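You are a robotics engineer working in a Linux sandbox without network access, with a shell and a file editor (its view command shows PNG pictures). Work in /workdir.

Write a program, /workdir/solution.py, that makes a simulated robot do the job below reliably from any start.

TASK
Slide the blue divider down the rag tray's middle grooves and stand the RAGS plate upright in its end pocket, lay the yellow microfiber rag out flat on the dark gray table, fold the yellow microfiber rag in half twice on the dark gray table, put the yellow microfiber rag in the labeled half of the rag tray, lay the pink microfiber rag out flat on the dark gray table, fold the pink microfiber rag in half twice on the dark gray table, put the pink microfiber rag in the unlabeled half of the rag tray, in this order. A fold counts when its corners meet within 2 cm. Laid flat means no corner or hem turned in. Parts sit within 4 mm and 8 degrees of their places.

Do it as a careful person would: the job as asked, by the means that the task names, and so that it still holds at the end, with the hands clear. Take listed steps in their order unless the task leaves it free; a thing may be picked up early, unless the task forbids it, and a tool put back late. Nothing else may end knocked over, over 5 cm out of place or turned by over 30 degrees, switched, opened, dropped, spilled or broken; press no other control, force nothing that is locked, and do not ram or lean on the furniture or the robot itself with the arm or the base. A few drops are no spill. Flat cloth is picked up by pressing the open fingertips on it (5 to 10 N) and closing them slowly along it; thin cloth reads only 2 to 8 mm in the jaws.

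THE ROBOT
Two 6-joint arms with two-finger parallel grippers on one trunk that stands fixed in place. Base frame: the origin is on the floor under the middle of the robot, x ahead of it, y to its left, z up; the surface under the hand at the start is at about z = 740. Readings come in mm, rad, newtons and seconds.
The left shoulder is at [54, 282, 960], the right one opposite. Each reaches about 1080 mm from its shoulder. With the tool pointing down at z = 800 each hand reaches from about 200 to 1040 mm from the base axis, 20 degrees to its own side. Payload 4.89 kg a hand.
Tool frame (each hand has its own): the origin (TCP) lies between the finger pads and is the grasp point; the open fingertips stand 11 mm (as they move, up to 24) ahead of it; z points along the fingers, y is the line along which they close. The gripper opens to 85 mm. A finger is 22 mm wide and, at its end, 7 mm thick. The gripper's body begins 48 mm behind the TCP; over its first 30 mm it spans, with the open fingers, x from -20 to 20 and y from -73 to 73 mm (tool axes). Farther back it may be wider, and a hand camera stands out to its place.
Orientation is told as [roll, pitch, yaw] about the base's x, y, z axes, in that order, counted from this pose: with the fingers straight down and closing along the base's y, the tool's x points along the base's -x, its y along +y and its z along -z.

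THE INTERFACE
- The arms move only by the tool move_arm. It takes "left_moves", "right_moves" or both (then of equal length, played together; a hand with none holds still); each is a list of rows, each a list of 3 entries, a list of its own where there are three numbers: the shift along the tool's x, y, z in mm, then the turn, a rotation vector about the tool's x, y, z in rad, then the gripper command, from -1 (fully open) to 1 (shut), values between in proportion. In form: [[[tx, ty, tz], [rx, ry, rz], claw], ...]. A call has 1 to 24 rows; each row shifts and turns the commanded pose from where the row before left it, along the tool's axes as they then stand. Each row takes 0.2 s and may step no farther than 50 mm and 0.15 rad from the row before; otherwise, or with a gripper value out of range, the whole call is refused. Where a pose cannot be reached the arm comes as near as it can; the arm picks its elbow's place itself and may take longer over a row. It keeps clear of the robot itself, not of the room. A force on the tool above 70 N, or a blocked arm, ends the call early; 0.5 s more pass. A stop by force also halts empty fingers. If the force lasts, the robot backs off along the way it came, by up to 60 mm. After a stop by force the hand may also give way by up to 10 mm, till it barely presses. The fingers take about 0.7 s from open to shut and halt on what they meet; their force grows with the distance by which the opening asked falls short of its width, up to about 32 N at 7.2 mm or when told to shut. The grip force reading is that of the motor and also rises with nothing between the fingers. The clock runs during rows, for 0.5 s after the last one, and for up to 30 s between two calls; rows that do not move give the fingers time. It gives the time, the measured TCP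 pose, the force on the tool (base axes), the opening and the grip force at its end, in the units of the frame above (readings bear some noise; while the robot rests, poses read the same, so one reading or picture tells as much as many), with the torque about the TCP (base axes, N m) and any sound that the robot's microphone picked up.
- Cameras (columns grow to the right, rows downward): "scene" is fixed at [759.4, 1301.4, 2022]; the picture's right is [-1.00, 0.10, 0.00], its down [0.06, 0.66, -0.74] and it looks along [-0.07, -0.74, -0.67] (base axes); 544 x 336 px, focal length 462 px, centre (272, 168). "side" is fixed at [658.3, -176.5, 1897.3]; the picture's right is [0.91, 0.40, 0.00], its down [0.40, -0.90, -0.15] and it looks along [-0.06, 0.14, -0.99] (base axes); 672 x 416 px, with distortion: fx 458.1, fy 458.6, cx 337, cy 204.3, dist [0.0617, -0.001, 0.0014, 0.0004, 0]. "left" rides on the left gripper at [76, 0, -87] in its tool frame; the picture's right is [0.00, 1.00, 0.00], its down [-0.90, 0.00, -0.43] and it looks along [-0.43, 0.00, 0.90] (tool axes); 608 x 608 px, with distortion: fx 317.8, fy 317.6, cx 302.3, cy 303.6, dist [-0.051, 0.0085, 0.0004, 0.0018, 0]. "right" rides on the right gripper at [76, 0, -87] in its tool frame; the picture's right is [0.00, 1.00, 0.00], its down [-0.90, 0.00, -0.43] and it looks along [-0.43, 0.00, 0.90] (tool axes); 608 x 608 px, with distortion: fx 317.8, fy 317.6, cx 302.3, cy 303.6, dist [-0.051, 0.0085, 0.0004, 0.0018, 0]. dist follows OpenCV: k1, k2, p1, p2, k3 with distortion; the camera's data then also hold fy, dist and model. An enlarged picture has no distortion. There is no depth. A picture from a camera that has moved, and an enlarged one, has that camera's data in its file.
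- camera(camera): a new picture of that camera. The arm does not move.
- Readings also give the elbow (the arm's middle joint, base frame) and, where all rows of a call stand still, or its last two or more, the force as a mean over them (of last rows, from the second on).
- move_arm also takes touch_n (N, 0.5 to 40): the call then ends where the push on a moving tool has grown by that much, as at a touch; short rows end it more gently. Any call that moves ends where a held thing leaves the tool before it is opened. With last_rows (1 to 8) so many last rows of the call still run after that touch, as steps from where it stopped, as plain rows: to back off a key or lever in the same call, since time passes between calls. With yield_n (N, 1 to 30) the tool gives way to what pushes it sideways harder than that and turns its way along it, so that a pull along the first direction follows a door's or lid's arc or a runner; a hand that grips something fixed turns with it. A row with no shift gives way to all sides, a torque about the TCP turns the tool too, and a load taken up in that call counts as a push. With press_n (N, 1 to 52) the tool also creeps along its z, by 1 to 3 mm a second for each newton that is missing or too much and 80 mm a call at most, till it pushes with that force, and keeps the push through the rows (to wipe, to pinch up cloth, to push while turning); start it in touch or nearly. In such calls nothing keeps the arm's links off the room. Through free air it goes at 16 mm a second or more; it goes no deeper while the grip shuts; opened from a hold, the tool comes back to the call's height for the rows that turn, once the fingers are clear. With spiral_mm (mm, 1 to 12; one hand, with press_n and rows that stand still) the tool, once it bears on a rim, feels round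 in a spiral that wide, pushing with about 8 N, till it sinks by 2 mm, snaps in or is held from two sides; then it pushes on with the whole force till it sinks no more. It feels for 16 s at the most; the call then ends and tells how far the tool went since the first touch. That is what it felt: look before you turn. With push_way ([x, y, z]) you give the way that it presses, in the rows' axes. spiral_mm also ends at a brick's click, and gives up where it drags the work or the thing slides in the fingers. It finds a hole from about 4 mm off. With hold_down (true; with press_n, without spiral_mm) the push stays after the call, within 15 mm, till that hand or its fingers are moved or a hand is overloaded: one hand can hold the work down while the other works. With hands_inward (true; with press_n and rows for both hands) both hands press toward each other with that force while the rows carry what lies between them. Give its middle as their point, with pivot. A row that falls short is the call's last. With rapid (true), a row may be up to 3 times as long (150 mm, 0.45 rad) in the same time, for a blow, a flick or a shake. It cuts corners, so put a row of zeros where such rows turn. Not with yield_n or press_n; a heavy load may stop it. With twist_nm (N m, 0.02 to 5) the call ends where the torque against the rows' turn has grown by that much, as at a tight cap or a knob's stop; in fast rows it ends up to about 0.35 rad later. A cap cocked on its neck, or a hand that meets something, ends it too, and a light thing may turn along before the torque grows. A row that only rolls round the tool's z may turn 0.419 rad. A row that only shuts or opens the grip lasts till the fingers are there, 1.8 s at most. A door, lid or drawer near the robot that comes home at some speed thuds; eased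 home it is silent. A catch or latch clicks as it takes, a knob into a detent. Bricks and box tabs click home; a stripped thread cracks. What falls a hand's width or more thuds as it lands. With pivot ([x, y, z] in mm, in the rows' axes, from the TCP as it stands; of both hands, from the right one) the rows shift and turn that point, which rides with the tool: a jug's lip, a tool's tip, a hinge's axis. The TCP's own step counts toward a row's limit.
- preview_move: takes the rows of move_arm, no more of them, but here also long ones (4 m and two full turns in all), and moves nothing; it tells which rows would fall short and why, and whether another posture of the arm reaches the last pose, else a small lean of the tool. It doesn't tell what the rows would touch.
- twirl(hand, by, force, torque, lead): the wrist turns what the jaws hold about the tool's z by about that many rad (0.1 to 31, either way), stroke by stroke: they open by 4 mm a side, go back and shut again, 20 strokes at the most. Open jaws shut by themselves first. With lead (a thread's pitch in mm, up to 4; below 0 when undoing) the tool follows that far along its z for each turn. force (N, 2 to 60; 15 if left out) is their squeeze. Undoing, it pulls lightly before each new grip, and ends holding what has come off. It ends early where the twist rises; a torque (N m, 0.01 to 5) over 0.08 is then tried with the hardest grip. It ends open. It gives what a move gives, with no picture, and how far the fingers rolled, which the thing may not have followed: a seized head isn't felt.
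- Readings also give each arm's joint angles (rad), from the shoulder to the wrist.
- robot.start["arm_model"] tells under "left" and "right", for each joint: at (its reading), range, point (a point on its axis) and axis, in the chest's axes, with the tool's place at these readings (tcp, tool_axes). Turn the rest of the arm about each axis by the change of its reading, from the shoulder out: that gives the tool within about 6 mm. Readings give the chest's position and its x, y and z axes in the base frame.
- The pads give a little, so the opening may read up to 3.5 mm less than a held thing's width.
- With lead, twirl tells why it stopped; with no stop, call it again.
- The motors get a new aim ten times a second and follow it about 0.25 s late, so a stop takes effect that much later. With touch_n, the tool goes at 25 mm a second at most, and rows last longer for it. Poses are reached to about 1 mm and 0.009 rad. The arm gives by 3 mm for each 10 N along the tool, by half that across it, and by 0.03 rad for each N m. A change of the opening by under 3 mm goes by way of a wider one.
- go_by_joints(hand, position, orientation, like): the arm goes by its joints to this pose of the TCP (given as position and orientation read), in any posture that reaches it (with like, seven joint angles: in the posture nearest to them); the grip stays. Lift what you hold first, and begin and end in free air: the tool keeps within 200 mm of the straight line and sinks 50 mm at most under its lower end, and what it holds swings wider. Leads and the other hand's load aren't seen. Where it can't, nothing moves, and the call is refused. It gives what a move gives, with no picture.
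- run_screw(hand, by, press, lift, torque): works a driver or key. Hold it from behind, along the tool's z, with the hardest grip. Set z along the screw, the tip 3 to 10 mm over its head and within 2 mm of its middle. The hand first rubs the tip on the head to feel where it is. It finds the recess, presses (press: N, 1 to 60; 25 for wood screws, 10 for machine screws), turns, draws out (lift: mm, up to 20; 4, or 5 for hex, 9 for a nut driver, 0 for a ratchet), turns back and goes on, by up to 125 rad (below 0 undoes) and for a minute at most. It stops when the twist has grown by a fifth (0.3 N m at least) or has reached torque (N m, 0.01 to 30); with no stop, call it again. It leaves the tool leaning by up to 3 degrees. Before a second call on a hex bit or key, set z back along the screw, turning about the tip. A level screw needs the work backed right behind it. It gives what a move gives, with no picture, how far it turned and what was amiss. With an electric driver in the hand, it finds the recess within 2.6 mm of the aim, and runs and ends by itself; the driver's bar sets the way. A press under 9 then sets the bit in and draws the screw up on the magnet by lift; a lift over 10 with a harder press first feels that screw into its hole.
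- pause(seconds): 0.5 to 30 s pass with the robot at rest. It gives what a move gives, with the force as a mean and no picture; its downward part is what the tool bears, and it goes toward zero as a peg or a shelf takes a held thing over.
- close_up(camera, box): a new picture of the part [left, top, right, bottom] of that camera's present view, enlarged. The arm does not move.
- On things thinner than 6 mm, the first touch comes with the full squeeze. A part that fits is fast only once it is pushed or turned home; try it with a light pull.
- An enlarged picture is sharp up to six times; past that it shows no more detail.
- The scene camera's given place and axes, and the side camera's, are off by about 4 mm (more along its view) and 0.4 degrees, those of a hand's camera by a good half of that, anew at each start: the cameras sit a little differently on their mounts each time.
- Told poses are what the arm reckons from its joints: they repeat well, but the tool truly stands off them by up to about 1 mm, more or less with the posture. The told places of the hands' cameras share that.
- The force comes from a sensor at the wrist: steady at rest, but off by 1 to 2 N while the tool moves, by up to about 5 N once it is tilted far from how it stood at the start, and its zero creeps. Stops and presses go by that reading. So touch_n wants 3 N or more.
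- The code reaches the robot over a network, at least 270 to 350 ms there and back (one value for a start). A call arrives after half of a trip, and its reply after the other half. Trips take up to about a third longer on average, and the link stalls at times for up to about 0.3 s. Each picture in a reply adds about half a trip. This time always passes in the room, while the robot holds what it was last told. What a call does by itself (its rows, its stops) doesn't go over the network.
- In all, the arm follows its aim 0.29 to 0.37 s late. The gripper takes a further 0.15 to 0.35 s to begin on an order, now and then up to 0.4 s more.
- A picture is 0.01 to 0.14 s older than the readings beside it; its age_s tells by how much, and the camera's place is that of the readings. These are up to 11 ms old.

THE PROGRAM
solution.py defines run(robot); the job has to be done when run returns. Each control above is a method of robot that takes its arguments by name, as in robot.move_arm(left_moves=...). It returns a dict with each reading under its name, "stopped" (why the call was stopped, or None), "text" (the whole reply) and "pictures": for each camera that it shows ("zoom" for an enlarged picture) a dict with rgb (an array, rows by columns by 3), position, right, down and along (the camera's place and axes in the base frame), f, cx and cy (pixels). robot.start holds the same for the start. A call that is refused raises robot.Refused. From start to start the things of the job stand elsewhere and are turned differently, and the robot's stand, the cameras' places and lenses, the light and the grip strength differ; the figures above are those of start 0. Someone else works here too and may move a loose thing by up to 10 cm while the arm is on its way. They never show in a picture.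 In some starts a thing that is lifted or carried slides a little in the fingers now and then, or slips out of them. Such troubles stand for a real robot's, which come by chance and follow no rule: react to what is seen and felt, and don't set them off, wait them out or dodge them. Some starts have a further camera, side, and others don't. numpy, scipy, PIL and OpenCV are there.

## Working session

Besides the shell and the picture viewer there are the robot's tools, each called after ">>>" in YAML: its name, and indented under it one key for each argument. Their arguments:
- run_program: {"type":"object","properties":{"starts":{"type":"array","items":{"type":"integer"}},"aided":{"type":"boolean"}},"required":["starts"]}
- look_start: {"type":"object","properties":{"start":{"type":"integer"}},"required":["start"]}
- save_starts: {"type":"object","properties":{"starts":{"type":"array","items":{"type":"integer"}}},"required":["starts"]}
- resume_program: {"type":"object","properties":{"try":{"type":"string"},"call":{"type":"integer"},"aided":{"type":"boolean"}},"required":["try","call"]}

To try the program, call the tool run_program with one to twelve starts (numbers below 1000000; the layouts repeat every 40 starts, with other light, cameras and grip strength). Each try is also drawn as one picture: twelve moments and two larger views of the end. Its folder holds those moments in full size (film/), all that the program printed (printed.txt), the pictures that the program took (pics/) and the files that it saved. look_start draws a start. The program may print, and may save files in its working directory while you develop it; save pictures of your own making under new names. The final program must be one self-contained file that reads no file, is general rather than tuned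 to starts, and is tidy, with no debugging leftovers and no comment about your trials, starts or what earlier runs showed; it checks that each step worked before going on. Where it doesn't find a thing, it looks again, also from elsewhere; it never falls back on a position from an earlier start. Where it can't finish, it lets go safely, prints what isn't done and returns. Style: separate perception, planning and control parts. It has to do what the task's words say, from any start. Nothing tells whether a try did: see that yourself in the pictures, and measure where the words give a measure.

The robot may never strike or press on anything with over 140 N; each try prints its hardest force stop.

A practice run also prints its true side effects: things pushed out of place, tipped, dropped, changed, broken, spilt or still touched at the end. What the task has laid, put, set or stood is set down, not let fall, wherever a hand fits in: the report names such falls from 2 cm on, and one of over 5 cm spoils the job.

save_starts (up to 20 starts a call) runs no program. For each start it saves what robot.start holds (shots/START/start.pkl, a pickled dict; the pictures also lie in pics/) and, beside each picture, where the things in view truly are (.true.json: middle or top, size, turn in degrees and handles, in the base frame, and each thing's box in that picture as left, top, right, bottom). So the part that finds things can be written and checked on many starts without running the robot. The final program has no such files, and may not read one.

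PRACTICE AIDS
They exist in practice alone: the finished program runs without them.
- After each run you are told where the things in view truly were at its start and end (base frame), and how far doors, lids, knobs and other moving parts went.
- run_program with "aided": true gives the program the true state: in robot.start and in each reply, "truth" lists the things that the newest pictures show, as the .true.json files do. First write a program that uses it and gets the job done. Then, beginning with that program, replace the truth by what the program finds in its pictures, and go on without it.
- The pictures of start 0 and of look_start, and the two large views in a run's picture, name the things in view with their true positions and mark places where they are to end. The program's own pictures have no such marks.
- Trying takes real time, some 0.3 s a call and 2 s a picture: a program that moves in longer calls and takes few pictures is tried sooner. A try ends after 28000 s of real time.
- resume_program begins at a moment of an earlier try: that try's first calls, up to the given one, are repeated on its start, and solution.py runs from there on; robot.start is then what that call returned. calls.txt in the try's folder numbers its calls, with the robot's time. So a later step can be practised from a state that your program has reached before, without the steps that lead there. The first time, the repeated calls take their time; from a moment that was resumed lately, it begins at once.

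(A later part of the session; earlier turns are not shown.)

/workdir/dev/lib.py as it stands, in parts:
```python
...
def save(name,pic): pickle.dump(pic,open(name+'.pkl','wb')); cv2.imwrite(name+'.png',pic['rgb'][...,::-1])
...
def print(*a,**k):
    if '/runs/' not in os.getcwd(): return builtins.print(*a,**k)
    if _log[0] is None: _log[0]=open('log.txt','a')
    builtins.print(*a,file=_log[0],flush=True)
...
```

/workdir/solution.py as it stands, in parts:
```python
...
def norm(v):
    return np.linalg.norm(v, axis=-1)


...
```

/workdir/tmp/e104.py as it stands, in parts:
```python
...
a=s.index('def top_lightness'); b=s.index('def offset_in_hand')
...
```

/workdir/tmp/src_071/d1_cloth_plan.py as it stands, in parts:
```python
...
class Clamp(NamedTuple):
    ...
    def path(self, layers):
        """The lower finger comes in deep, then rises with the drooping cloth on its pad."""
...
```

>>> run_program:
  starts: [2271,7697,7810,1974,5877,6769,4338,3442,4114,4900]
  aided: false

```text
start 2271: the program ran to its end; ended at 741 s after 369 calls; force stops 0; side effects: none; picture: runs/071_start2271/film.png
truly, at the start (base frame, mm): rag tray middle [632.0, -356.0, 765.0], turned -128.0 degrees; tray divider middle [789.0, 3.0, 775.0], turned -64.0 degrees; label plate middle [750.0, -16.0, 775.0], turned -64.0 degrees; yellow microfiber rag middle [460.0, 348.0, 762.0], its own corners [[488.0, 431.0, 741.0], [422.0, 349.0, 744.0], [395.0, 217.0, 741.0], [528.0, 395.0, 741.0]], 30% lying open; dark gray table top [650.0, 45.0, 740.0], turned -90.0 degrees; labeled half of the rag tray top [559.0, -300.0, 743.0], turned -128.0 degrees; pink microfiber rag middle [698.0, 398.0, 762.0], its own corners [[709.0, 500.0, 741.0],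 [697.0, 404.0, 741.0], [782.0, 288.0, 741.0], [619.0, 390.0, 741.0]], 25% lying open; unlabeled half of the rag tray top [712.0, -417.0, 743.0], turned -128.0 degrees; divider holder middle [770.0, -6.0, 754.0], turned -64.0 degrees
truly, at the end (base frame, mm): rag tray middle [636.0, -358.0, 765.0], turned -128.0 degrees; tray divider middle [638.0, -361.0, 773.0], turned -128.0 degrees; label plate middle [486.0, -241.0, 781.0], turned -128.0 degrees; yellow microfiber rag middle [565.0, -300.0, 747.0], its own corners [[467.0, -315.0, 747.0], [468.0, -315.0, 745.0], [470.0, -318.0, 750.0], [468.0, -316.0, 748.0]], 27% lying open; dark gray table top [650.0, 45.0, 740.0], turned -90.0 degrees; labeled half of the rag tray top [563.0, -302.0, 743.0], turned -128.0 degrees; pink microfiber rag middle [715.0, -418.0, 748.0], its own corners [[616.0, -435.0, 745.0], [641.0, -429.0, 750.0], [617.0, -432.0, 748.0], [619.0, -435.0, 747.0]], 27% lying open; unlabeled half of the rag tray top [715.0, -420.0, 743.0], turned -128.0 degrees
The job is done.

start 7697: the program ran to its end; ended at 876 s after 414 calls; force stops 0; side effects: none; picture: runs/071_start7697/film.png
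truly, at the start (base frame, mm): rag tray middle [833.0, -533.0, 765.0], turned 71.0 degrees; tray divider middle [867.0, -131.0, 775.0], turned -119.0 degrees; label plate middle [828.0, -109.0, 775.0], turned -119.0 degrees; yellow microfiber rag middle [621.0, 168.0, 762.0], its own corners [[655.0, 238.0, 741.0], [584.0, 154.0, 748.0], [567.0, 27.0, 741.0], [687.0, 211.0, 742.0]], 28% lying open; dark gray table top [800.0, -155.0, 740.0], turned -90.0 degrees; labeled half of the rag tray top [920.0, -564.0, 743.0], turned 71.0 degrees; pink microfiber rag middle [867.0, 219.0, 761.0], its own corners [[884.0, 325.0, 741.0], [902.0, 228.0, 741.0], [973.0, 164.0, 741.0], [786.0, 169.0, 741.0]], 26% lying open; unlabeled half of the rag tray top [739.0, -500.0, 743.0], turned 71.0 degrees
truly, at the end (base frame, mm): rag tray middle [829.0, -532.0, 765.0], turned 70.0 degrees; tray divider middle [825.0, -530.0, 773.0], turned -110.0 degrees; label plate middle [1009.0, -595.0, 781.0], turned 70.0 degrees; yellow microfiber rag middle [910.0, -557.0, 748.0], its own corners [[825.0, -606.0, 746.0], [827.0, -595.0, 752.0], [825.0, -599.0, 749.0], [824.0, -603.0, 747.0]], 27% lying open; dark gray table top [800.0, -155.0, 740.0], turned -90.0 degrees; labeled half of the rag tray top [916.0, -562.0, 743.0], turned 70.0 degrees; pink microfiber rag middle [732.0, -498.0, 748.0], its own corners [[641.0, -531.0, 748.0], [644.0, -528.0, 754.0], [643.0, -541.0, 745.0], [645.0, -541.0, 747.0]], 27% lying open; unlabeled half of the rag tray top [735.0, -498.0, 743.0], turned 70.0 degrees
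The job is done.

start 7810: the program ran to its end; ended at 940 s after 446 calls; force stops 0; side effects: none; picture: runs/071_start7810/film.png
truly, at the start (base frame, mm): rag tray middle [723.0, -376.0, 765.0], turned 5.0 degrees; tray divider middle [957.0, -250.0, 775.0], turned -114.0 degrees; label plate middle [917.0, -232.0, 775.0], turned -114.0 degrees; yellow microfiber rag middle [704.0, 216.0, 760.0], its own corners [[717.0, 302.0, 741.0], [674.0, 205.0, 741.0], [678.0, 98.0, 754.0], [763.0, 290.0, 741.0]], 29% lying open; dark gray table top [850.0, -105.0, 740.0], turned -90.0 degrees; labeled half of the rag tray top [731.0, -467.0, 743.0], turned 5.0 degrees; pink microfiber rag middle [927.0, 274.0, 761.0], its own corners [[877.0, 375.0, 741.0], [915.0, 268.0, 741.0], [1039.0, 235.0, 741.0], [862.0, 240.0, 741.0]], 25% lying open; unlabeled half of the rag tray top [715.0, -276.0, 743.0], turned 5.0 degrees; divider holder middle [937.0, -241.0, 754.0], turned -114.0 degrees
truly, at the end (base frame, mm): rag tray middle [748.0, -390.0, 765.0], turned -2.0 degrees; tray divider middle [748.0, -386.0, 773.0], turned 178.0 degrees; label plate middle [742.0, -581.0, 781.0], turned -2.0 degrees; yellow microfiber rag middle [744.0, -482.0, 748.0], its own corners [[670.0, -550.0, 746.0], [682.0, -550.0, 750.0], [679.0, -553.0, 748.0], [669.0, -549.0, 748.0]], 26% lying open; dark gray table top [850.0, -105.0, 740.0], turned -90.0 degrees; labeled half of the rag tray top [745.0, -482.0, 743.0], turned -2.0 degrees; pink microfiber rag middle [748.0, -293.0, 748.0], its own corners [[679.0, -363.0, 749.0], [680.0, -364.0, 748.0], [680.0, -362.0, 745.0], [683.0, -362.0, 754.0]], 26% lying open; unlabeled half of the rag tray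 top [751.0, -290.0, 743.0], turned -2.0 degrees
The job is done.

start 1974: the program ran to its end; ended at 1067 s after 460 calls; force stops 0; side effects: none; picture: runs/071_start1974/film.png
truly, at the start (base frame, mm): rag tray middle [717.0, -494.0, 765.0], turned -33.0 degrees; tray divider middle [776.0, -115.0, 775.0], turned -54.0 degrees; label plate middle [740.0, -141.0, 775.0], turned -54.0 degrees; yellow microfiber rag middle [507.0, 207.0, 759.0], its own corners [[536.0, 289.0, 741.0], [469.0, 206.0, 743.0], [441.0, 75.0, 741.0], [581.0, 249.0, 741.0]], 30% lying open; dark gray table top [700.0, -105.0, 740.0], turned -90.0 degrees; labeled half of the rag tray top [667.0, -570.0, 743.0], turned -33.0 degrees; pink microfiber rag middle [716.0, 258.0, 762.0], its own corners [[711.0, 367.0, 741.0], [707.0, 264.0, 741.0], [817.0, 214.0, 741.0], [653.0, 222.0, 741.0]], 24% lying open; unlabeled half of the rag tray top [772.0, -410.0, 743.0], turned -33.0 degrees; divider holder middle [758.0, -128.0, 754.0], turned -54.0 degrees
truly, at the end (base frame, mm): rag tray middle [719.0, -496.0, 765.0], turned -33.0 degrees; tray divider middle [721.0, -491.0, 773.0], turned -33.0 degrees; label plate middle [615.0, -656.0, 781.0], turned -34.0 degrees; yellow microfiber rag middle [667.0, -573.0, 748.0], its own corners [[572.0, -588.0, 747.0], [571.0, -593.0, 747.0], [571.0, -593.0, 745.0], [572.0, -586.0, 752.0]], 26% lying open; dark gray table top [700.0, -105.0, 740.0], turned -90.0 degrees; labeled half of the rag tray top [669.0, -572.0, 743.0], turned -33.0 degrees; pink microfiber rag middle [771.0, -412.0, 748.0], its own corners [[677.0, -435.0, 750.0], [676.0, -428.0, 746.0], [675.0, -428.0, 748.0], [676.0, -434.0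, 749.0]], 27% lying open; unlabeled half of the rag tray top [774.0, -412.0, 743.0], turned -33.0 degrees
The job is done.

start 5877: the program ran to its end; ended at 769 s after 347 calls; force stops 0; side effects: none; picture: runs/071_start5877/film.png
truly, at the start (base frame, mm): rag tray middle [614.0, -155.0, 765.0], turned 177.0 degrees; tray divider middle [862.0, -241.0, 775.0], turned -115.0 degrees; label plate middle [822.0, -223.0, 775.0], turned -115.0 degrees; yellow microfiber rag middle [583.0, 225.0, 762.0], its own corners [[598.0, 317.0, 741.0], [515.0, 240.0, 748.0], [545.0, 95.0, 774.0], [631.0, 282.0, 741.0]], 29% lying open; dark gray table top [750.0, -55.0, 740.0], turned -90.0 degrees; labeled half of the rag tray top [618.0, -64.0, 743.0], turned 177.0 degrees; pink microfiber rag middle [821.0, 199.0, 766.0], its own corners [[813.0, 304.0, 741.0], [813.0, 216.0, 741.0], [929.0, 160.0, 741.0], [747.0, 158.0, 741.0]], 22% lying open; unlabeled half of the rag tray top [609.0, -255.0, 743.0], turned 177.0 degrees; divider holder middle [842.0, -232.0, 754.0], turned -115.0 degrees
truly, at the end (base frame, mm): rag tray middle [591.0, -154.0, 765.0], turned -176.0 degrees; tray divider middle [592.0, -159.0, 773.0], turned -177.0 degrees; label plate middle [580.0, 37.0, 781.0], turned -176.0 degrees; yellow microfiber rag middle [584.0, -57.0, 748.0], its own corners [[510.0, 8.0, 747.0], [507.0, 7.0, 749.0], [509.0, 5.0, 750.0], [513.0, 2.0, 754.0]], 26% lying open; dark gray table top [750.0, -55.0, 740.0], turned -90.0 degrees; labeled half of the rag tray top [586.0, -63.0, 743.0], turned -176.0 degrees; pink microfiber rag middle [595.0, -242.0, 748.0], its own corners [[515.0, -185.0, 753.0], [518.0, -182.0, 751.0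], [518.0, -183.0, 745.0], [518.0, -186.0, 754.0]], 26% lying open; unlabeled half of the rag tray top [598.0, -255.0, 743.0], turned -176.0 degrees
The job is done.

start 6769: the program ran to its end; ended at 852 s after 404 calls; force stops 0; side effects: none; picture: runs/071_start6769/film.png
truly, at the start (base frame, mm): rag tray middle [669.0, -468.0, 765.0], turned -10.0 degrees; tray divider middle [738.0, -119.0, 775.0], turned -75.0 degrees; label plate middle [695.0, -131.0, 775.0], turned -75.0 degrees; yellow microfiber rag middle [529.0, 298.0, 756.0], its own corners [[520.0, 374.0, 741.0], [487.0, 282.0, 741.0], [580.0, 147.0, 741.0], [563.0, 379.0, 742.0]], 33% lying open; dark gray table top [650.0, -55.0, 740.0], turned -90.0 degrees; labeled half of the rag tray top [654.0, -558.0, 743.0], turned -10.0 degrees; pink microfiber rag middle [746.0, 198.0, 762.0], its own corners [[785.0, 298.0, 741.0], [743.0, 197.0, 741.0], [828.0, 130.0, 741.0], [640.0, 183.0, 743.0]], 26% lying open; unlabeled half of the rag tray top [685.0, -369.0, 743.0], turned -10.0 degrees; divider holder middle [717.0, -125.0, 754.0], turned -75.0 degrees
truly, at the end (base frame, mm): rag tray middle [669.0, -467.0, 765.0], turned -10.0 degrees; tray divider middle [670.0, -463.0, 773.0], turned -10.0 degrees; label plate middle [637.0, -655.0, 781.0], turned -9.0 degrees; yellow microfiber rag middle [653.0, -559.0, 747.0], its own corners [[570.0, -609.0, 750.0], [574.0, -616.0, 746.0], [571.0, -613.0, 745.0], [571.0, -606.0, 752.0]], 26% lying open; dark gray table top [650.0, -55.0, 740.0], turned -90.0 degrees; labeled half of the rag tray top [653.0, -558.0, 743.0], turned -10.0 degrees; pink microfiber rag middle [685.0, -369.0, 748.0], its own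 corners [[603.0, -422.0, 753.0], [603.0, -422.0, 751.0], [604.0, -423.0, 745.0], [608.0, -423.0, 755.0]], 26% lying open; unlabeled half of the rag tray top [685.0, -368.0, 743.0], turned -10.0 degrees
The job is done.

start 4338: the program ran to its end; ended at 1397 s after 626 calls; force stops 0; side effects: none; picture: runs/071_start4338/film.png
truly, at the start (base frame, mm): rag tray middle [675.0, -332.0, 765.0], turned -159.0 degrees; tray divider middle [831.0, 73.0, 775.0], turned -87.0 degrees; label plate middle [787.0, 70.0, 775.0], turned -87.0 degrees; yellow microfiber rag middle [588.0, 399.0, 759.0], its own corners [[577.0, 474.0, 751.0], [552.0, 379.0, 743.0], [597.0, 249.0, 741.0], [646.0, 467.0, 741.0]], 31% lying open; dark gray table top [750.0, 45.0, 740.0], turned -90.0 degrees; labeled half of the rag tray top [643.0, -246.0, 743.0], turned -159.0 degrees; pink microfiber rag middle [824.0, 365.0, 762.0], its own corners [[890.0, 448.0, 741.0], [831.0, 389.0, 741.0], [873.0, 247.0, 783.0], [758.0, 386.0, 741.0]], 29% lying open; unlabeled half of the rag tray top [711.0, -426.0, 743.0], turned -159.0 degrees; divider holder middle [809.0, 71.0, 754.0], turned -87.0 degrees
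truly, at the end (base frame, mm): rag tray middle [675.0, -332.0, 765.0], turned -159.0 degrees; tray divider middle [677.0, -337.0, 773.0], turned -159.0 degrees; label plate middle [608.0, -154.0, 781.0], turned -159.0 degrees; yellow microfiber rag middle [646.0, -246.0, 748.0], its own corners [[558.0, -210.0, 756.0], [553.0, -208.0, 745.0], [551.0, -213.0, 750.0], [557.0, -209.0, 755.0]], 27% lying open; dark gray table top [750.0, 45.0, 740.0], turned -90.0 degrees; labeled half of the rag tray top [643.0, -247.0, 743.0], turned -159.0 degrees; pink microfiber rag middle [709.0, -424.0, 748.0], its own corners [[621.0, -380.0, 746.0], [627.0, -380.0, 752.0], [624.0, -377.0, 750.0], [618.0, -384.0, 750.0]], 27% lying open; unlabeled half of the rag tray top [711.0, -426.0, 743.0], turned -159.0 degrees
The job is done.

start 3442: the program ran to its end; ended at 880 s after 402 calls; force stops 0; side effects: none; picture: runs/071_start3442/film.png
truly, at the start (base frame, mm): rag tray middle [715.0, -385.0, 765.0], turned -33.0 degrees; tray divider middle [869.0, -21.0, 775.0], turned -83.0 degrees; label plate middle [825.0, -26.0, 775.0], turned -83.0 degrees; yellow microfiber rag middle [539.0, 327.0, 760.0], its own corners [[536.0, 416.0, 741.0], [493.0, 324.0, 741.0], [516.0, 176.0, 741.0], [589.0, 387.0, 742.0]], 30% lying open; dark gray table top [700.0, -5.0, 740.0], turned -90.0 degrees; labeled half of the rag tray top [665.0, -462.0, 743.0], turned -33.0 degrees; pink microfiber rag middle [835.0, 343.0, 762.0], its own corners [[784.0, 451.0, 741.0], [821.0, 342.0, 741.0], [956.0, 310.0, 745.0], [775.0, 317.0, 741.0]], 24% lying open; unlabeled half of the rag tray top [769.0, -300.0, 743.0], turned -33.0 degrees
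truly, at the end (base frame, mm): rag tray middle [715.0, -384.0, 765.0], turned -33.0 degrees; tray divider middle [718.0, -381.0, 773.0], turned -33.0 degrees; label plate middle [612.0, -545.0, 781.0], turned -33.0 degrees; yellow microfiber rag middle [666.0, -458.0, 748.0], its own corners [[570.0, -475.0, 752.0], [573.0, -479.0, 757.0], [574.0, -478.0, 759.0], [570.0, -481.0, 745.0]], 27% lying open; dark gray table top [700.0, -5.0, 740.0], turned -90.0 degrees; labeled half of the rag tray top [665.0, -461.0, 743.0], turned -33.0 degrees; pink microfiber rag middle [769.0, -300.0, 748.0], its own corners [[671.0, -321.0, 745.0], [677.0, -314.0, 751.0], [673.0, -318.0, 748.0], [672.0, -321.0, 747.0]], 27% lying open; unlabeled half of the rag tray top [769.0, -300.0, 743.0], turned -33.0 degrees
The job is done.

start 4114: the program ran to its end; ended at 894 s after 410 calls; force stops 0; side effects: none; picture: runs/071_start4114/film.png
truly, at the start (base frame, mm): rag tray middle [780.0, -395.0, 765.0], turned -113.0 degrees; tray divider middle [764.0, -84.0, 775.0], turned -104.0 degrees; label plate middle [722.0, -73.0, 775.0], turned -104.0 degrees; yellow microfiber rag middle [581.0, 276.0, 762.0], its own corners [[581.0, 357.0, 741.0], [548.0, 249.0, 749.0], [598.0, 129.0, 741.0], [622.0, 339.0, 743.0]], 30% lying open; dark gray table top [750.0, -5.0, 740.0], turned -90.0 degrees; labeled half of the rag tray top [696.0, -360.0, 743.0], turned -113.0 degrees; pink microfiber rag middle [789.0, 351.0, 764.0], its own corners [[833.0, 442.0, 741.0], [777.0, 380.0, 741.0], [886.0, 290.0, 741.0], [696.0, 271.0, 742.0]], 25% lying open; unlabeled half of the rag tray top [873.0, -434.0, 743.0], turned -113.0 degrees; divider holder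 middle [743.0, -78.0, 754.0], turned -104.0 degrees
truly, at the end (base frame, mm): rag tray middle [781.0, -396.0, 765.0], turned -113.0 degrees; tray divider middle [785.0, -397.0, 773.0], turned -113.0 degrees; label plate middle [605.0, -322.0, 781.0], turned -113.0 degrees; yellow microfiber rag middle [695.0, -360.0, 748.0], its own corners [[603.0, -397.0, 750.0], [605.0, -398.0, 747.0], [604.0, -401.0, 745.0], [605.0, -392.0, 753.0]], 27% lying open; dark gray table top [750.0, -5.0, 740.0], turned -90.0 degrees; labeled half of the rag tray top [696.0, -360.0, 743.0], turned -113.0 degrees; pink microfiber rag middle [865.0, -433.0, 748.0], its own corners [[776.0, -467.0, 753.0], [775.0, -476.0, 745.0], [776.0, -472.0, 749.0], [775.0, -463.0, 752.0]], 27% lying open; unlabeled half of the rag tray top [873.0, -434.0, 743.0], turned -113.0 degrees
The job is done.

start 4900: the program ran to its end; ended at 692 s after 319 calls; force stops 0; side effects: none; picture: runs/071_start4900/film.png
truly, at the start (base frame, mm): rag tray middle [653.0, -551.0, 765.0], turned -137.0 degrees; tray divider middle [698.0, -192.0, 775.0], turned -75.0 degrees; label plate middle [655.0, -203.0, 775.0], turned -75.0 degrees; yellow microfiber rag middle [559.0, 124.0, 760.0], its own corners [[527.0, 203.0, 745.0], [517.0, 108.0, 741.0], [557.0, -28.0, 751.0], [621.0, 196.0, 742.0]], 32% lying open; dark gray table top [700.0, -155.0, 740.0], turned -90.0 degrees; labeled half of the rag tray top [591.0, -484.0, 743.0], turned -137.0 degrees; pink microfiber rag middle [832.0, 135.0, 761.0], its own corners [[830.0, 247.0, 741.0], [818.0, 144.0, 741.0], [933.0, 70.0, 754.0], [731.0, 93.0, 742.0]], 27% lying open; unlabeled half of the rag tray top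 [722.0, -625.0, 743.0], turned -137.0 degrees; divider holder middle [676.0, -197.0, 754.0], turned -75.0 degrees
truly, at the end (base frame, mm): rag tray middle [652.0, -550.0, 765.0], turned -137.0 degrees; tray divider middle [655.0, -554.0, 773.0], turned -137.0 degrees; label plate middle [521.0, -411.0, 781.0], turned -137.0 degrees; yellow microfiber rag middle [587.0, -482.0, 747.0], its own corners [[492.0, -483.0, 752.0], [502.0, -482.0, 745.0], [488.0, -484.0, 748.0], [491.0, -484.0, 750.0]], 27% lying open; dark gray table top [700.0, -155.0, 740.0], turned -90.0 degrees; labeled half of the rag tray top [589.0, -484.0, 743.0], turned -137.0 degrees; pink microfiber rag middle [719.0, -620.0, 748.0], its own corners [[623.0, -625.0, 754.0], [622.0, -617.0, 748.0], [620.0, -619.0, 750.0], [623.0, -624.0, 752.0]], 26% lying open; unlabeled half of the rag tray top [721.0, -624.0, 743.0], turned -137.0 degrees; divider holder middle [677.0, -197.0, 754.0], turned -76.0 degrees
The job is done.
```

```bash
cd /workdir; cmp solution.py tmp/final_071.py && echo same; ls runs/071_start2271; ls runs/071_start2271/pics | wc -l; ls runs/071_start2271/pics | tail -30; tail -5 runs/071_start2271/calls.txt | cut -c1-400
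python3 - <<'E'
import numpy as np, itertools
C={2271:([[467,-315,747],[468,-315,745],[470,-318,750],[468,-316,748]],[[616,-435,745],[641,-429,750],[617,-432,748],[619,-435,747]]),
7697:([[825,-606,746],[827,-595,752],[825,-599,749],[824,-603,747]],[[641,-531,748],[644,-528,754],[643,-541,745],[645,-541,747]]),
7810:([[670,-550,746],[682,-550,750],[679,-553,748],[669,-549,748]],[[679,-363,749],[680,-364,748],[680,-362,745],[683,-362,754]]),
1974:([[572,-588,747],[571,-593,747],[571,-593,745],[572,-586,752]],[[677,-435,750],[676,-428,746],[675,-428,748],[676,-434,749]]),
5877:([[510,8,747],[507,7,749],[509,5,750],[513,2,754]],[[515,-185,753],[518,-182,751],[518,-183,745],[518,-186,754]]),
6769:([[570,-609,750],[574,-616,746],[571,-613,745],[571,-606,752]],[[603,-422,753],[603,-422,751],[604,-423,745],[608,-423,755]]),
4338:([[558,-210,756],[553,-208,745],[551,-213,750],[557,-209,755]],[[621,-380,746],[627,-380,752],[624,-377,750],[618,-384,750]]),
3442:([[570,-475,752],[573,-479,757],[574,-478,759],[570,-481,745]],[[671,-321,745],[677,-314,751],[673,-318,748],[672,-321,747]]),
4114:([[603,-397,750],[605,-398,747],[604,-401,745],[605,-392,753]],[[776,-467,753],[775,-476,745],[776,-472,749],[775,-463,752]]),
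4900:([[492,-483,752],[502,-482,745],[488,-484,748],[491,-484,750]],[[623,-625,754],[622,-617,748],[620,-619,750],[623,-624,752]])}
for k,v in C.items(): print(k,[round(max(np.linalg.norm(np.subtract(a,b)) for a,b in itertools.combinations(c,2)),1) for c in v])
E
for d in runs/071_*; do echo $d; cat $d/printed.txt | tail -3; grep -io "left the tool\|leaves the tool\|slipp[a-z]*\|thud[a-z]*\|blocked\|stopped[^,.]*" $d/calls.txt | sort | uniq -c; done
```

```text
same
calls.txt
film
film.png
pics
printed.txt
solution.py
208
358_right.json
358_right.png
366_left.json
366_left.png
367_zoom.json
367_zoom.png
375_left.json
375_left.png
376_zoom.json
376_zoom.png
382_left.json
382_left.png
383_right.json
383_right.png
387_left.json
387_left.png
388_zoom.json
388_zoom.png
397_left.json
397_left.png
398_zoom.json
398_zoom.png
405_left.json
405_left.png
406_zoom.json
406_zoom.png
412_right.json
412_right.png
417_right.json
417_right.png
365 732.9 s move_arm
366 736.1 s move_arm
367 738.0 s move_arm
368 738.3 s camera
369 740.9 s move_arm
2271 [np.float64(6.2), np.float64(26.2)]
7697 [np.float64(12.7), np.float64(15.8)]
7810 [np.float64(13.2), np.float64(9.5)]
1974 [np.float64(9.9), np.float64(8.1)]
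5877 [np.float64(9.7), np.float64(9.5)]
6769 [np.float64(12.0), np.float64(10.8)]
4338 [np.float64(12.2), np.float64(10.0)]
3442 [np.float64(14.9), np.float64(11.0)]
4114 [np.float64(12.1), np.float64(14.8)]
4900 [np.float64(14.5), np.float64(10.0)]
runs/071_start1974
The job is done.
runs/071_start2271
The job is done.
runs/071_start3442
The job is done.
runs/071_start4114
The job is done.
runs/071_start4338
The job is done.
runs/071_start4900
The job is done.
runs/071_start5877
The job is done.
runs/071_start6769
The job is done.
runs/071_start7697
The job is done.
runs/071_start7810
The job is done.
```

View /workdir/runs/071_start2271/film.png

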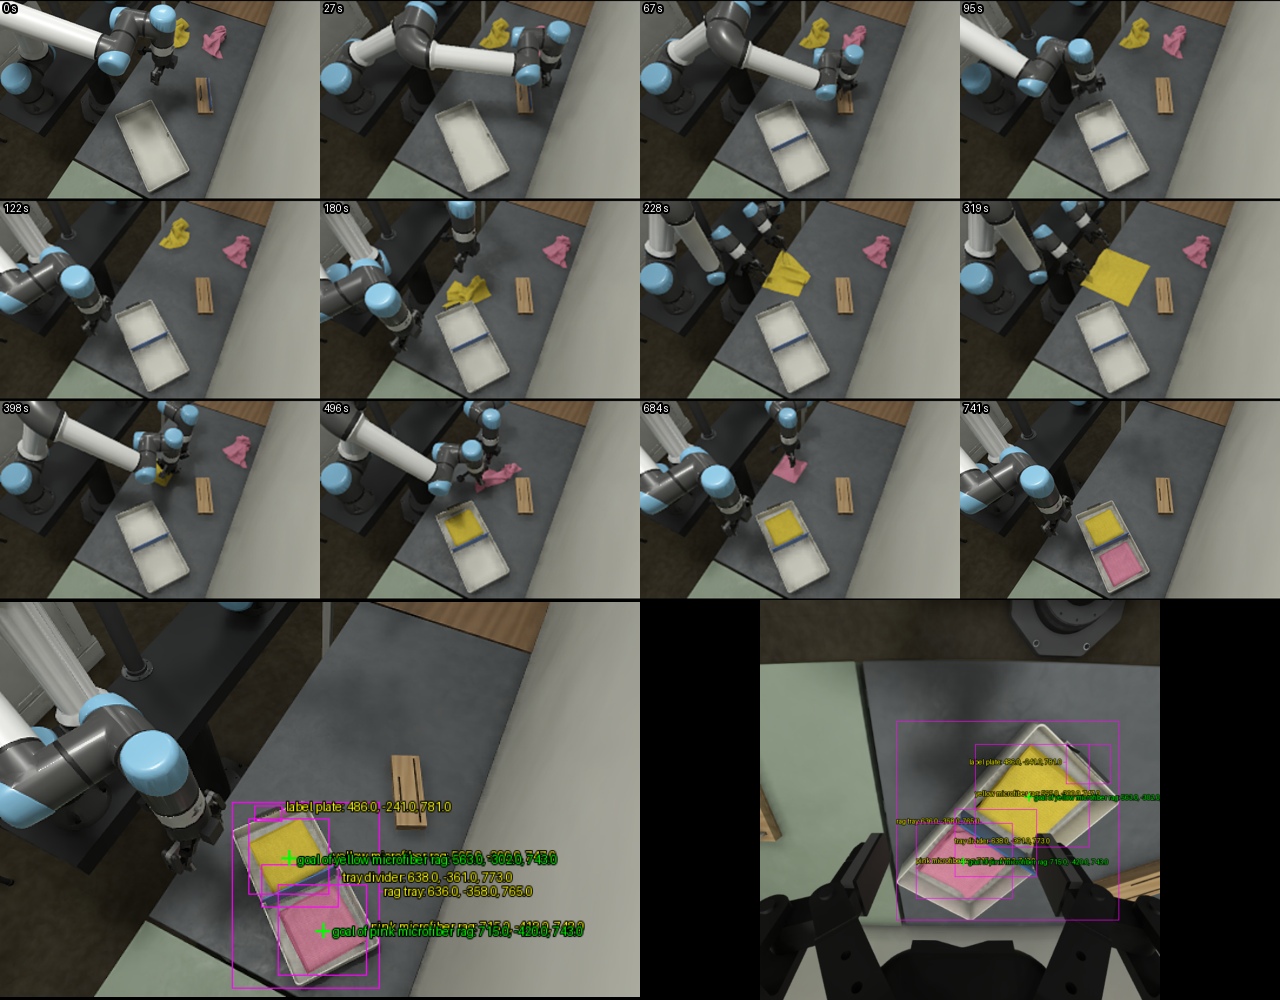

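```bash
cd /workdir; python3 - <<'E'
from PIL import Image, ImageDraw
import glob,os
fs=sorted(glob.glob('runs/071_start2271/pics/*.png'))
fs=[f for f in fs if int(os.path.basename(f)[:3])>=335]
print([os.path.basename(f) for f in fs])
fs=fs[-20:]
W=340
im=Image.new('RGB',(W*5,W*4))
for i,f in enumerate(fs):
    t=Image.open(f).convert('RGB').resize((W,W)); ImageDraw.Draw(t).text((3,3),os.path.basename(f),fill=(0,255,0)); im.paste(t,(i%5*W,i//5*W))
im.save('v/a.png')
ss=[7697,7810,1974,5877,6769,4338,3442,4114,4900]
im=Image.new('RGB',(1280*2,600*3))
for i,s in enumerate([7810,1974,5877,4338,7697,4114]):
    t=Image.open(f'runs/071_start{s}/film.png').convert('RGB').crop((0,0,1280,600)); ImageDraw.Draw(t).text((100,3),str(s),fill=(0,255,0)); im.paste(t,(i%2*1280,i//2*600))
im.resize((1920,1350)).save('v/b.png')
E
for d in runs/071_*; do echo $d $(awk '{print $4}' $d/calls.txt | sort | uniq -c | tr '\n' ' '); done
```

```text
['340_left.png', '341_zoom.png', '347_left.png', '348_right.png', '353_left.png', '354_zoom.png', '356_left.png', '358_right.png', '366_left.png', '367_zoom.png', '375_left.png', '376_zoom.png', '382_left.png', '383_right.png', '387_left.png', '388_zoom.png', '397_left.png', '398_zoom.png', '405_left.png', '406_zoom.png', '412_right.png', '417_right.png']
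runs/071_start1974 97 camera 29 close_up 334 move_arm
runs/071_start2271 71 camera 29 close_up 269 move_arm
runs/071_start3442 74 camera 31 close_up 297 move_arm
runs/071_start4114 75 camera 32 close_up 303 move_arm
runs/071_start4338 100 camera 51 close_up 475 move_arm
runs/071_start4900 65 camera 24 close_up 230 move_arm
runs/071_start5877 68 camera 27 close_up 252 move_arm
runs/071_start6769 79 camera 31 close_up 294 move_arm
runs/071_start7697 78 camera 33 close_up 303 move_arm
runs/071_start7810 82 camera 36 close_up 328 move_arm
```

View /workdir/v/a.png

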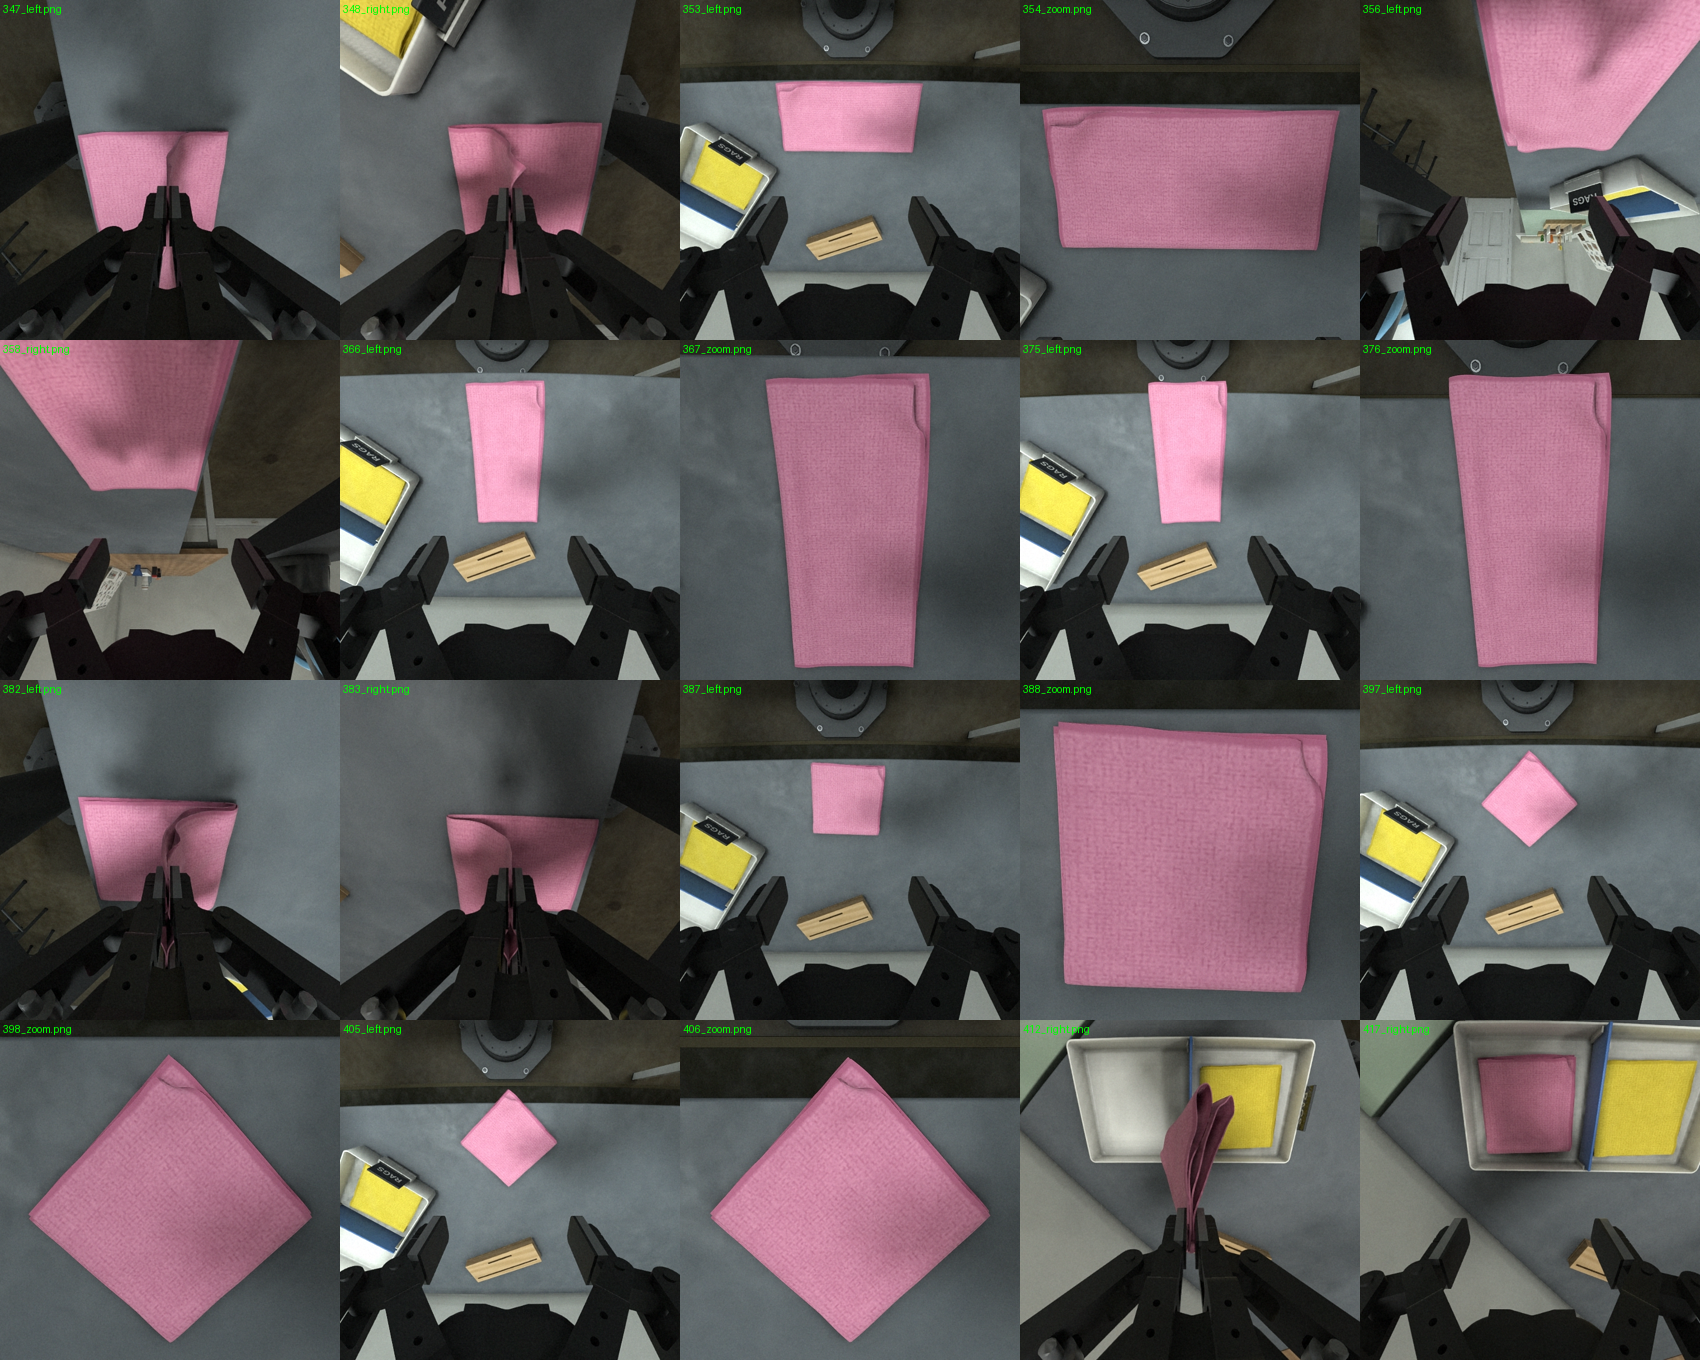

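View /workdir/v/b.png

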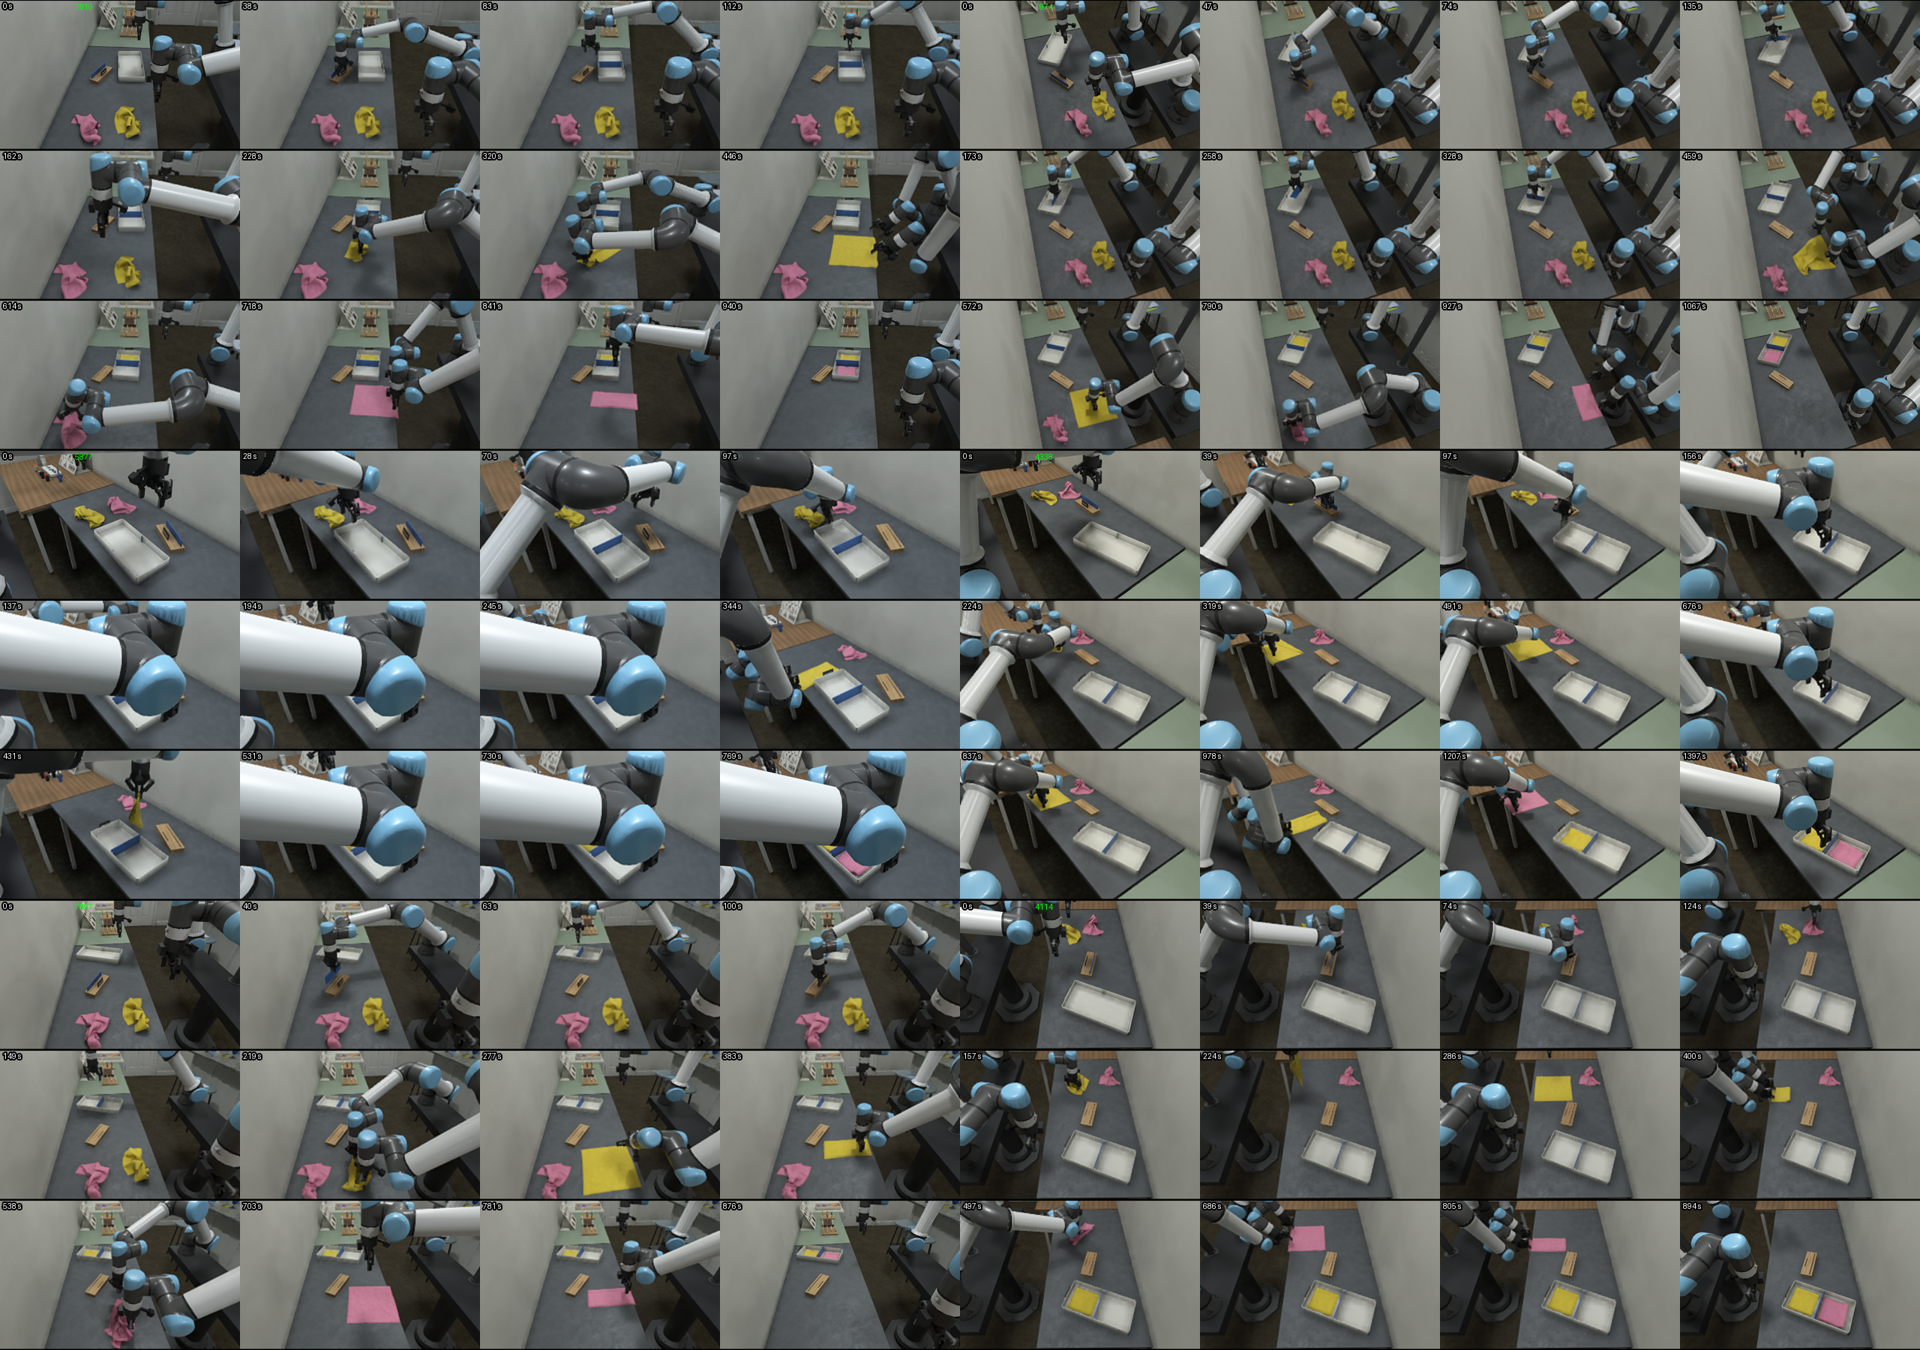

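```bash
cd /workdir; grep -n "tuck" -r src | cut -c1-220; sed -n '/^def tuck/,/^def /p' src/b2_rags.py; sed -n '/    def fold/,/    def stow/p' src/f1_cloth_ctl.py | head -120; ls -t tmp/*.py | head -20; grep -l "tuck" tmp/q*.py; python3 - <<'E'
from PIL import Image, ImageDraw
import glob,os
def sheet(fs,out,W=240,C=8):
    im=Image.new('RGB',(W*C,W*((len(fs)+C-1)//C)))
    for i,f in enumerate(fs):
        t=Image.open(f).convert('RGB').resize((W,W)); ImageDraw.Draw(t).text((3,3),os.path.basename(f),fill=(0,255,0)); im.paste(t,(i%C*W,i//C*W))
    im.save(out)
fs=[f for f in sorted(glob.glob('runs/071_start1974/pics/*.png')) if 'right' in f and int(os.path.basename(f)[:3])<230]
print(len(fs)); sheet(fs[:48],'v/a.png')
fs=[f for f in sorted(glob.glob('runs/071_start4338/pics/*.png')) if 'zoom' in f]
print(len(fs)); sheet(fs[:48],'v/b.png',W=190,C=10)
E
```

```text
src/f1_cloth_ctl.py:274:        dev.result('tuck', round(view.tuck(), 1))  #dev
src/f1_cloth_ctl.py:275:        if not view.is_folded(2 * layers) or (layers == 2 and view.tuck() > 3):
src/f0_part_ctl.py:262:            arms.look("right"); dev.keep('stuck')  #dev
src/b2_rags.py:149:    def tuck(self):
    def fold(self, view, attempt):
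        """Folds the end that is to be taken next onto the other end. Returns the view after it."""
        arms, front, layers = self.arms, self.scene.table.front, self.layers
        near, far = self.side_to_edge(view, np.array([front - FOLD_OVERHANG - 3 * (attempt % 3), self.scene.fold_y[layers]]))
        insets = fold_insets(self.loose)
        clamps = self.plan(fold_grips(near, far, front, insets), lambda hand, clamp: fold_paths(clamp, front, layers))
        if not self.clamp(clamps, layers, single=layers == 1 and not attempt):
            raise Trouble("the fingers don't get the rag's end flat between them")
        self.layers = 0
        paths = each(clamps, lambda c: fold_paths(c, front, layers))
        arms.must(each(paths, lambda p: p[0]))
        arms.must(each(paths, lambda p: p[1]), speed=160)
        self.check_hold(clamps)
        corners = {h: self.free_corner(h, free_end(c, front) + LEFT * SIDE[h] * insets[h]) for h, c in clamps.items()}
        dev.result('free', *[corners[h] - free_end(c, front) - LEFT * SIDE[h] * insets[h] for h, c in clamps.items()])  #dev
        ends = fold_ends(clamps, corners, self.loose)
        paths = {h: fold_paths(c, front, layers, ends[h]) for h, c in clamps.items()}
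        arms.must(each(paths, lambda p: p[2]), speed=100)
        arms.move(each(paths, lambda p: p[3]), speed=150)
        self.middle = (corners["left"] + corners["right"]) / 2 + AHEAD * RAG_SIDE / 4
        view = self.view()
        dev.folded(self, layers)  #dev
        dev.result('tuck', round(view.tuck(), 1))  #dev
        if not view.is_folded(2 * layers) or (layers == 2 and view.tuck() > 3):
            raise Trouble("the rag's corners don't meet")
        self.layers = 2 * layers
        if layers == 1:
            self.choose_end(view)
        else:
            self.way = unit(LEFT * SIDE[self.loose] - AHEAD)
        return view

    def corner_rises(self, view):
        """How far the rag's near corners stand up. Each hand looks across the rag at the one on the other side."""
        frame, rises = view.frame(), {}
        for hand, corner, far in (("left", frame[0], frame[1]), ("right", frame[3], frame[2])):
            along = unit(far - corner)
            outward = -SIDE[hand] * across(along)
            pose = slanting_view(hand, at_height(corner + along * 35, TABLE_Z), outward)
            if followable(hand, [pose], self.scene.blocks):
                rises[hand] = corner_rise(self.arms.look_from(hand, pose), self.colour, corner, along, outward)
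                dev.keep('rise_' + self.colour[0].upper(), self.colour)  #dev
        dev.result('rise', *[round(float(r), 1) for r in rises.values()])  #dev
        return rises

    def choose_end(self, view):
        """Of the rag folded once, takes the end whose corners lie flatter: they come out on top."""
        rises = self.corner_rises(view)
        self.loose = min(HANDS, key=lambda hand: rises.get(hand, 5.0))
        self.way = -LEFT * SIDE[self.loose]

    def stow(self, view, labeled, attempt):
tmp/final_071.py
tmp/q15.py
tmp/q12.py
tmp/e104.py
tmp/q16.py
tmp/e103.py
tmp/q14.py
tmp/q13.py
tmp/e102.py
tmp/e101.py
tmp/final_068.py
tmp/q11.py
tmp/e100.py
tmp/q10.py
tmp/q9.py
tmp/q8.py
tmp/e99.py
tmp/q7.py
tmp/e98.py
tmp/q6.py
tmp/q8.py
38
51
```

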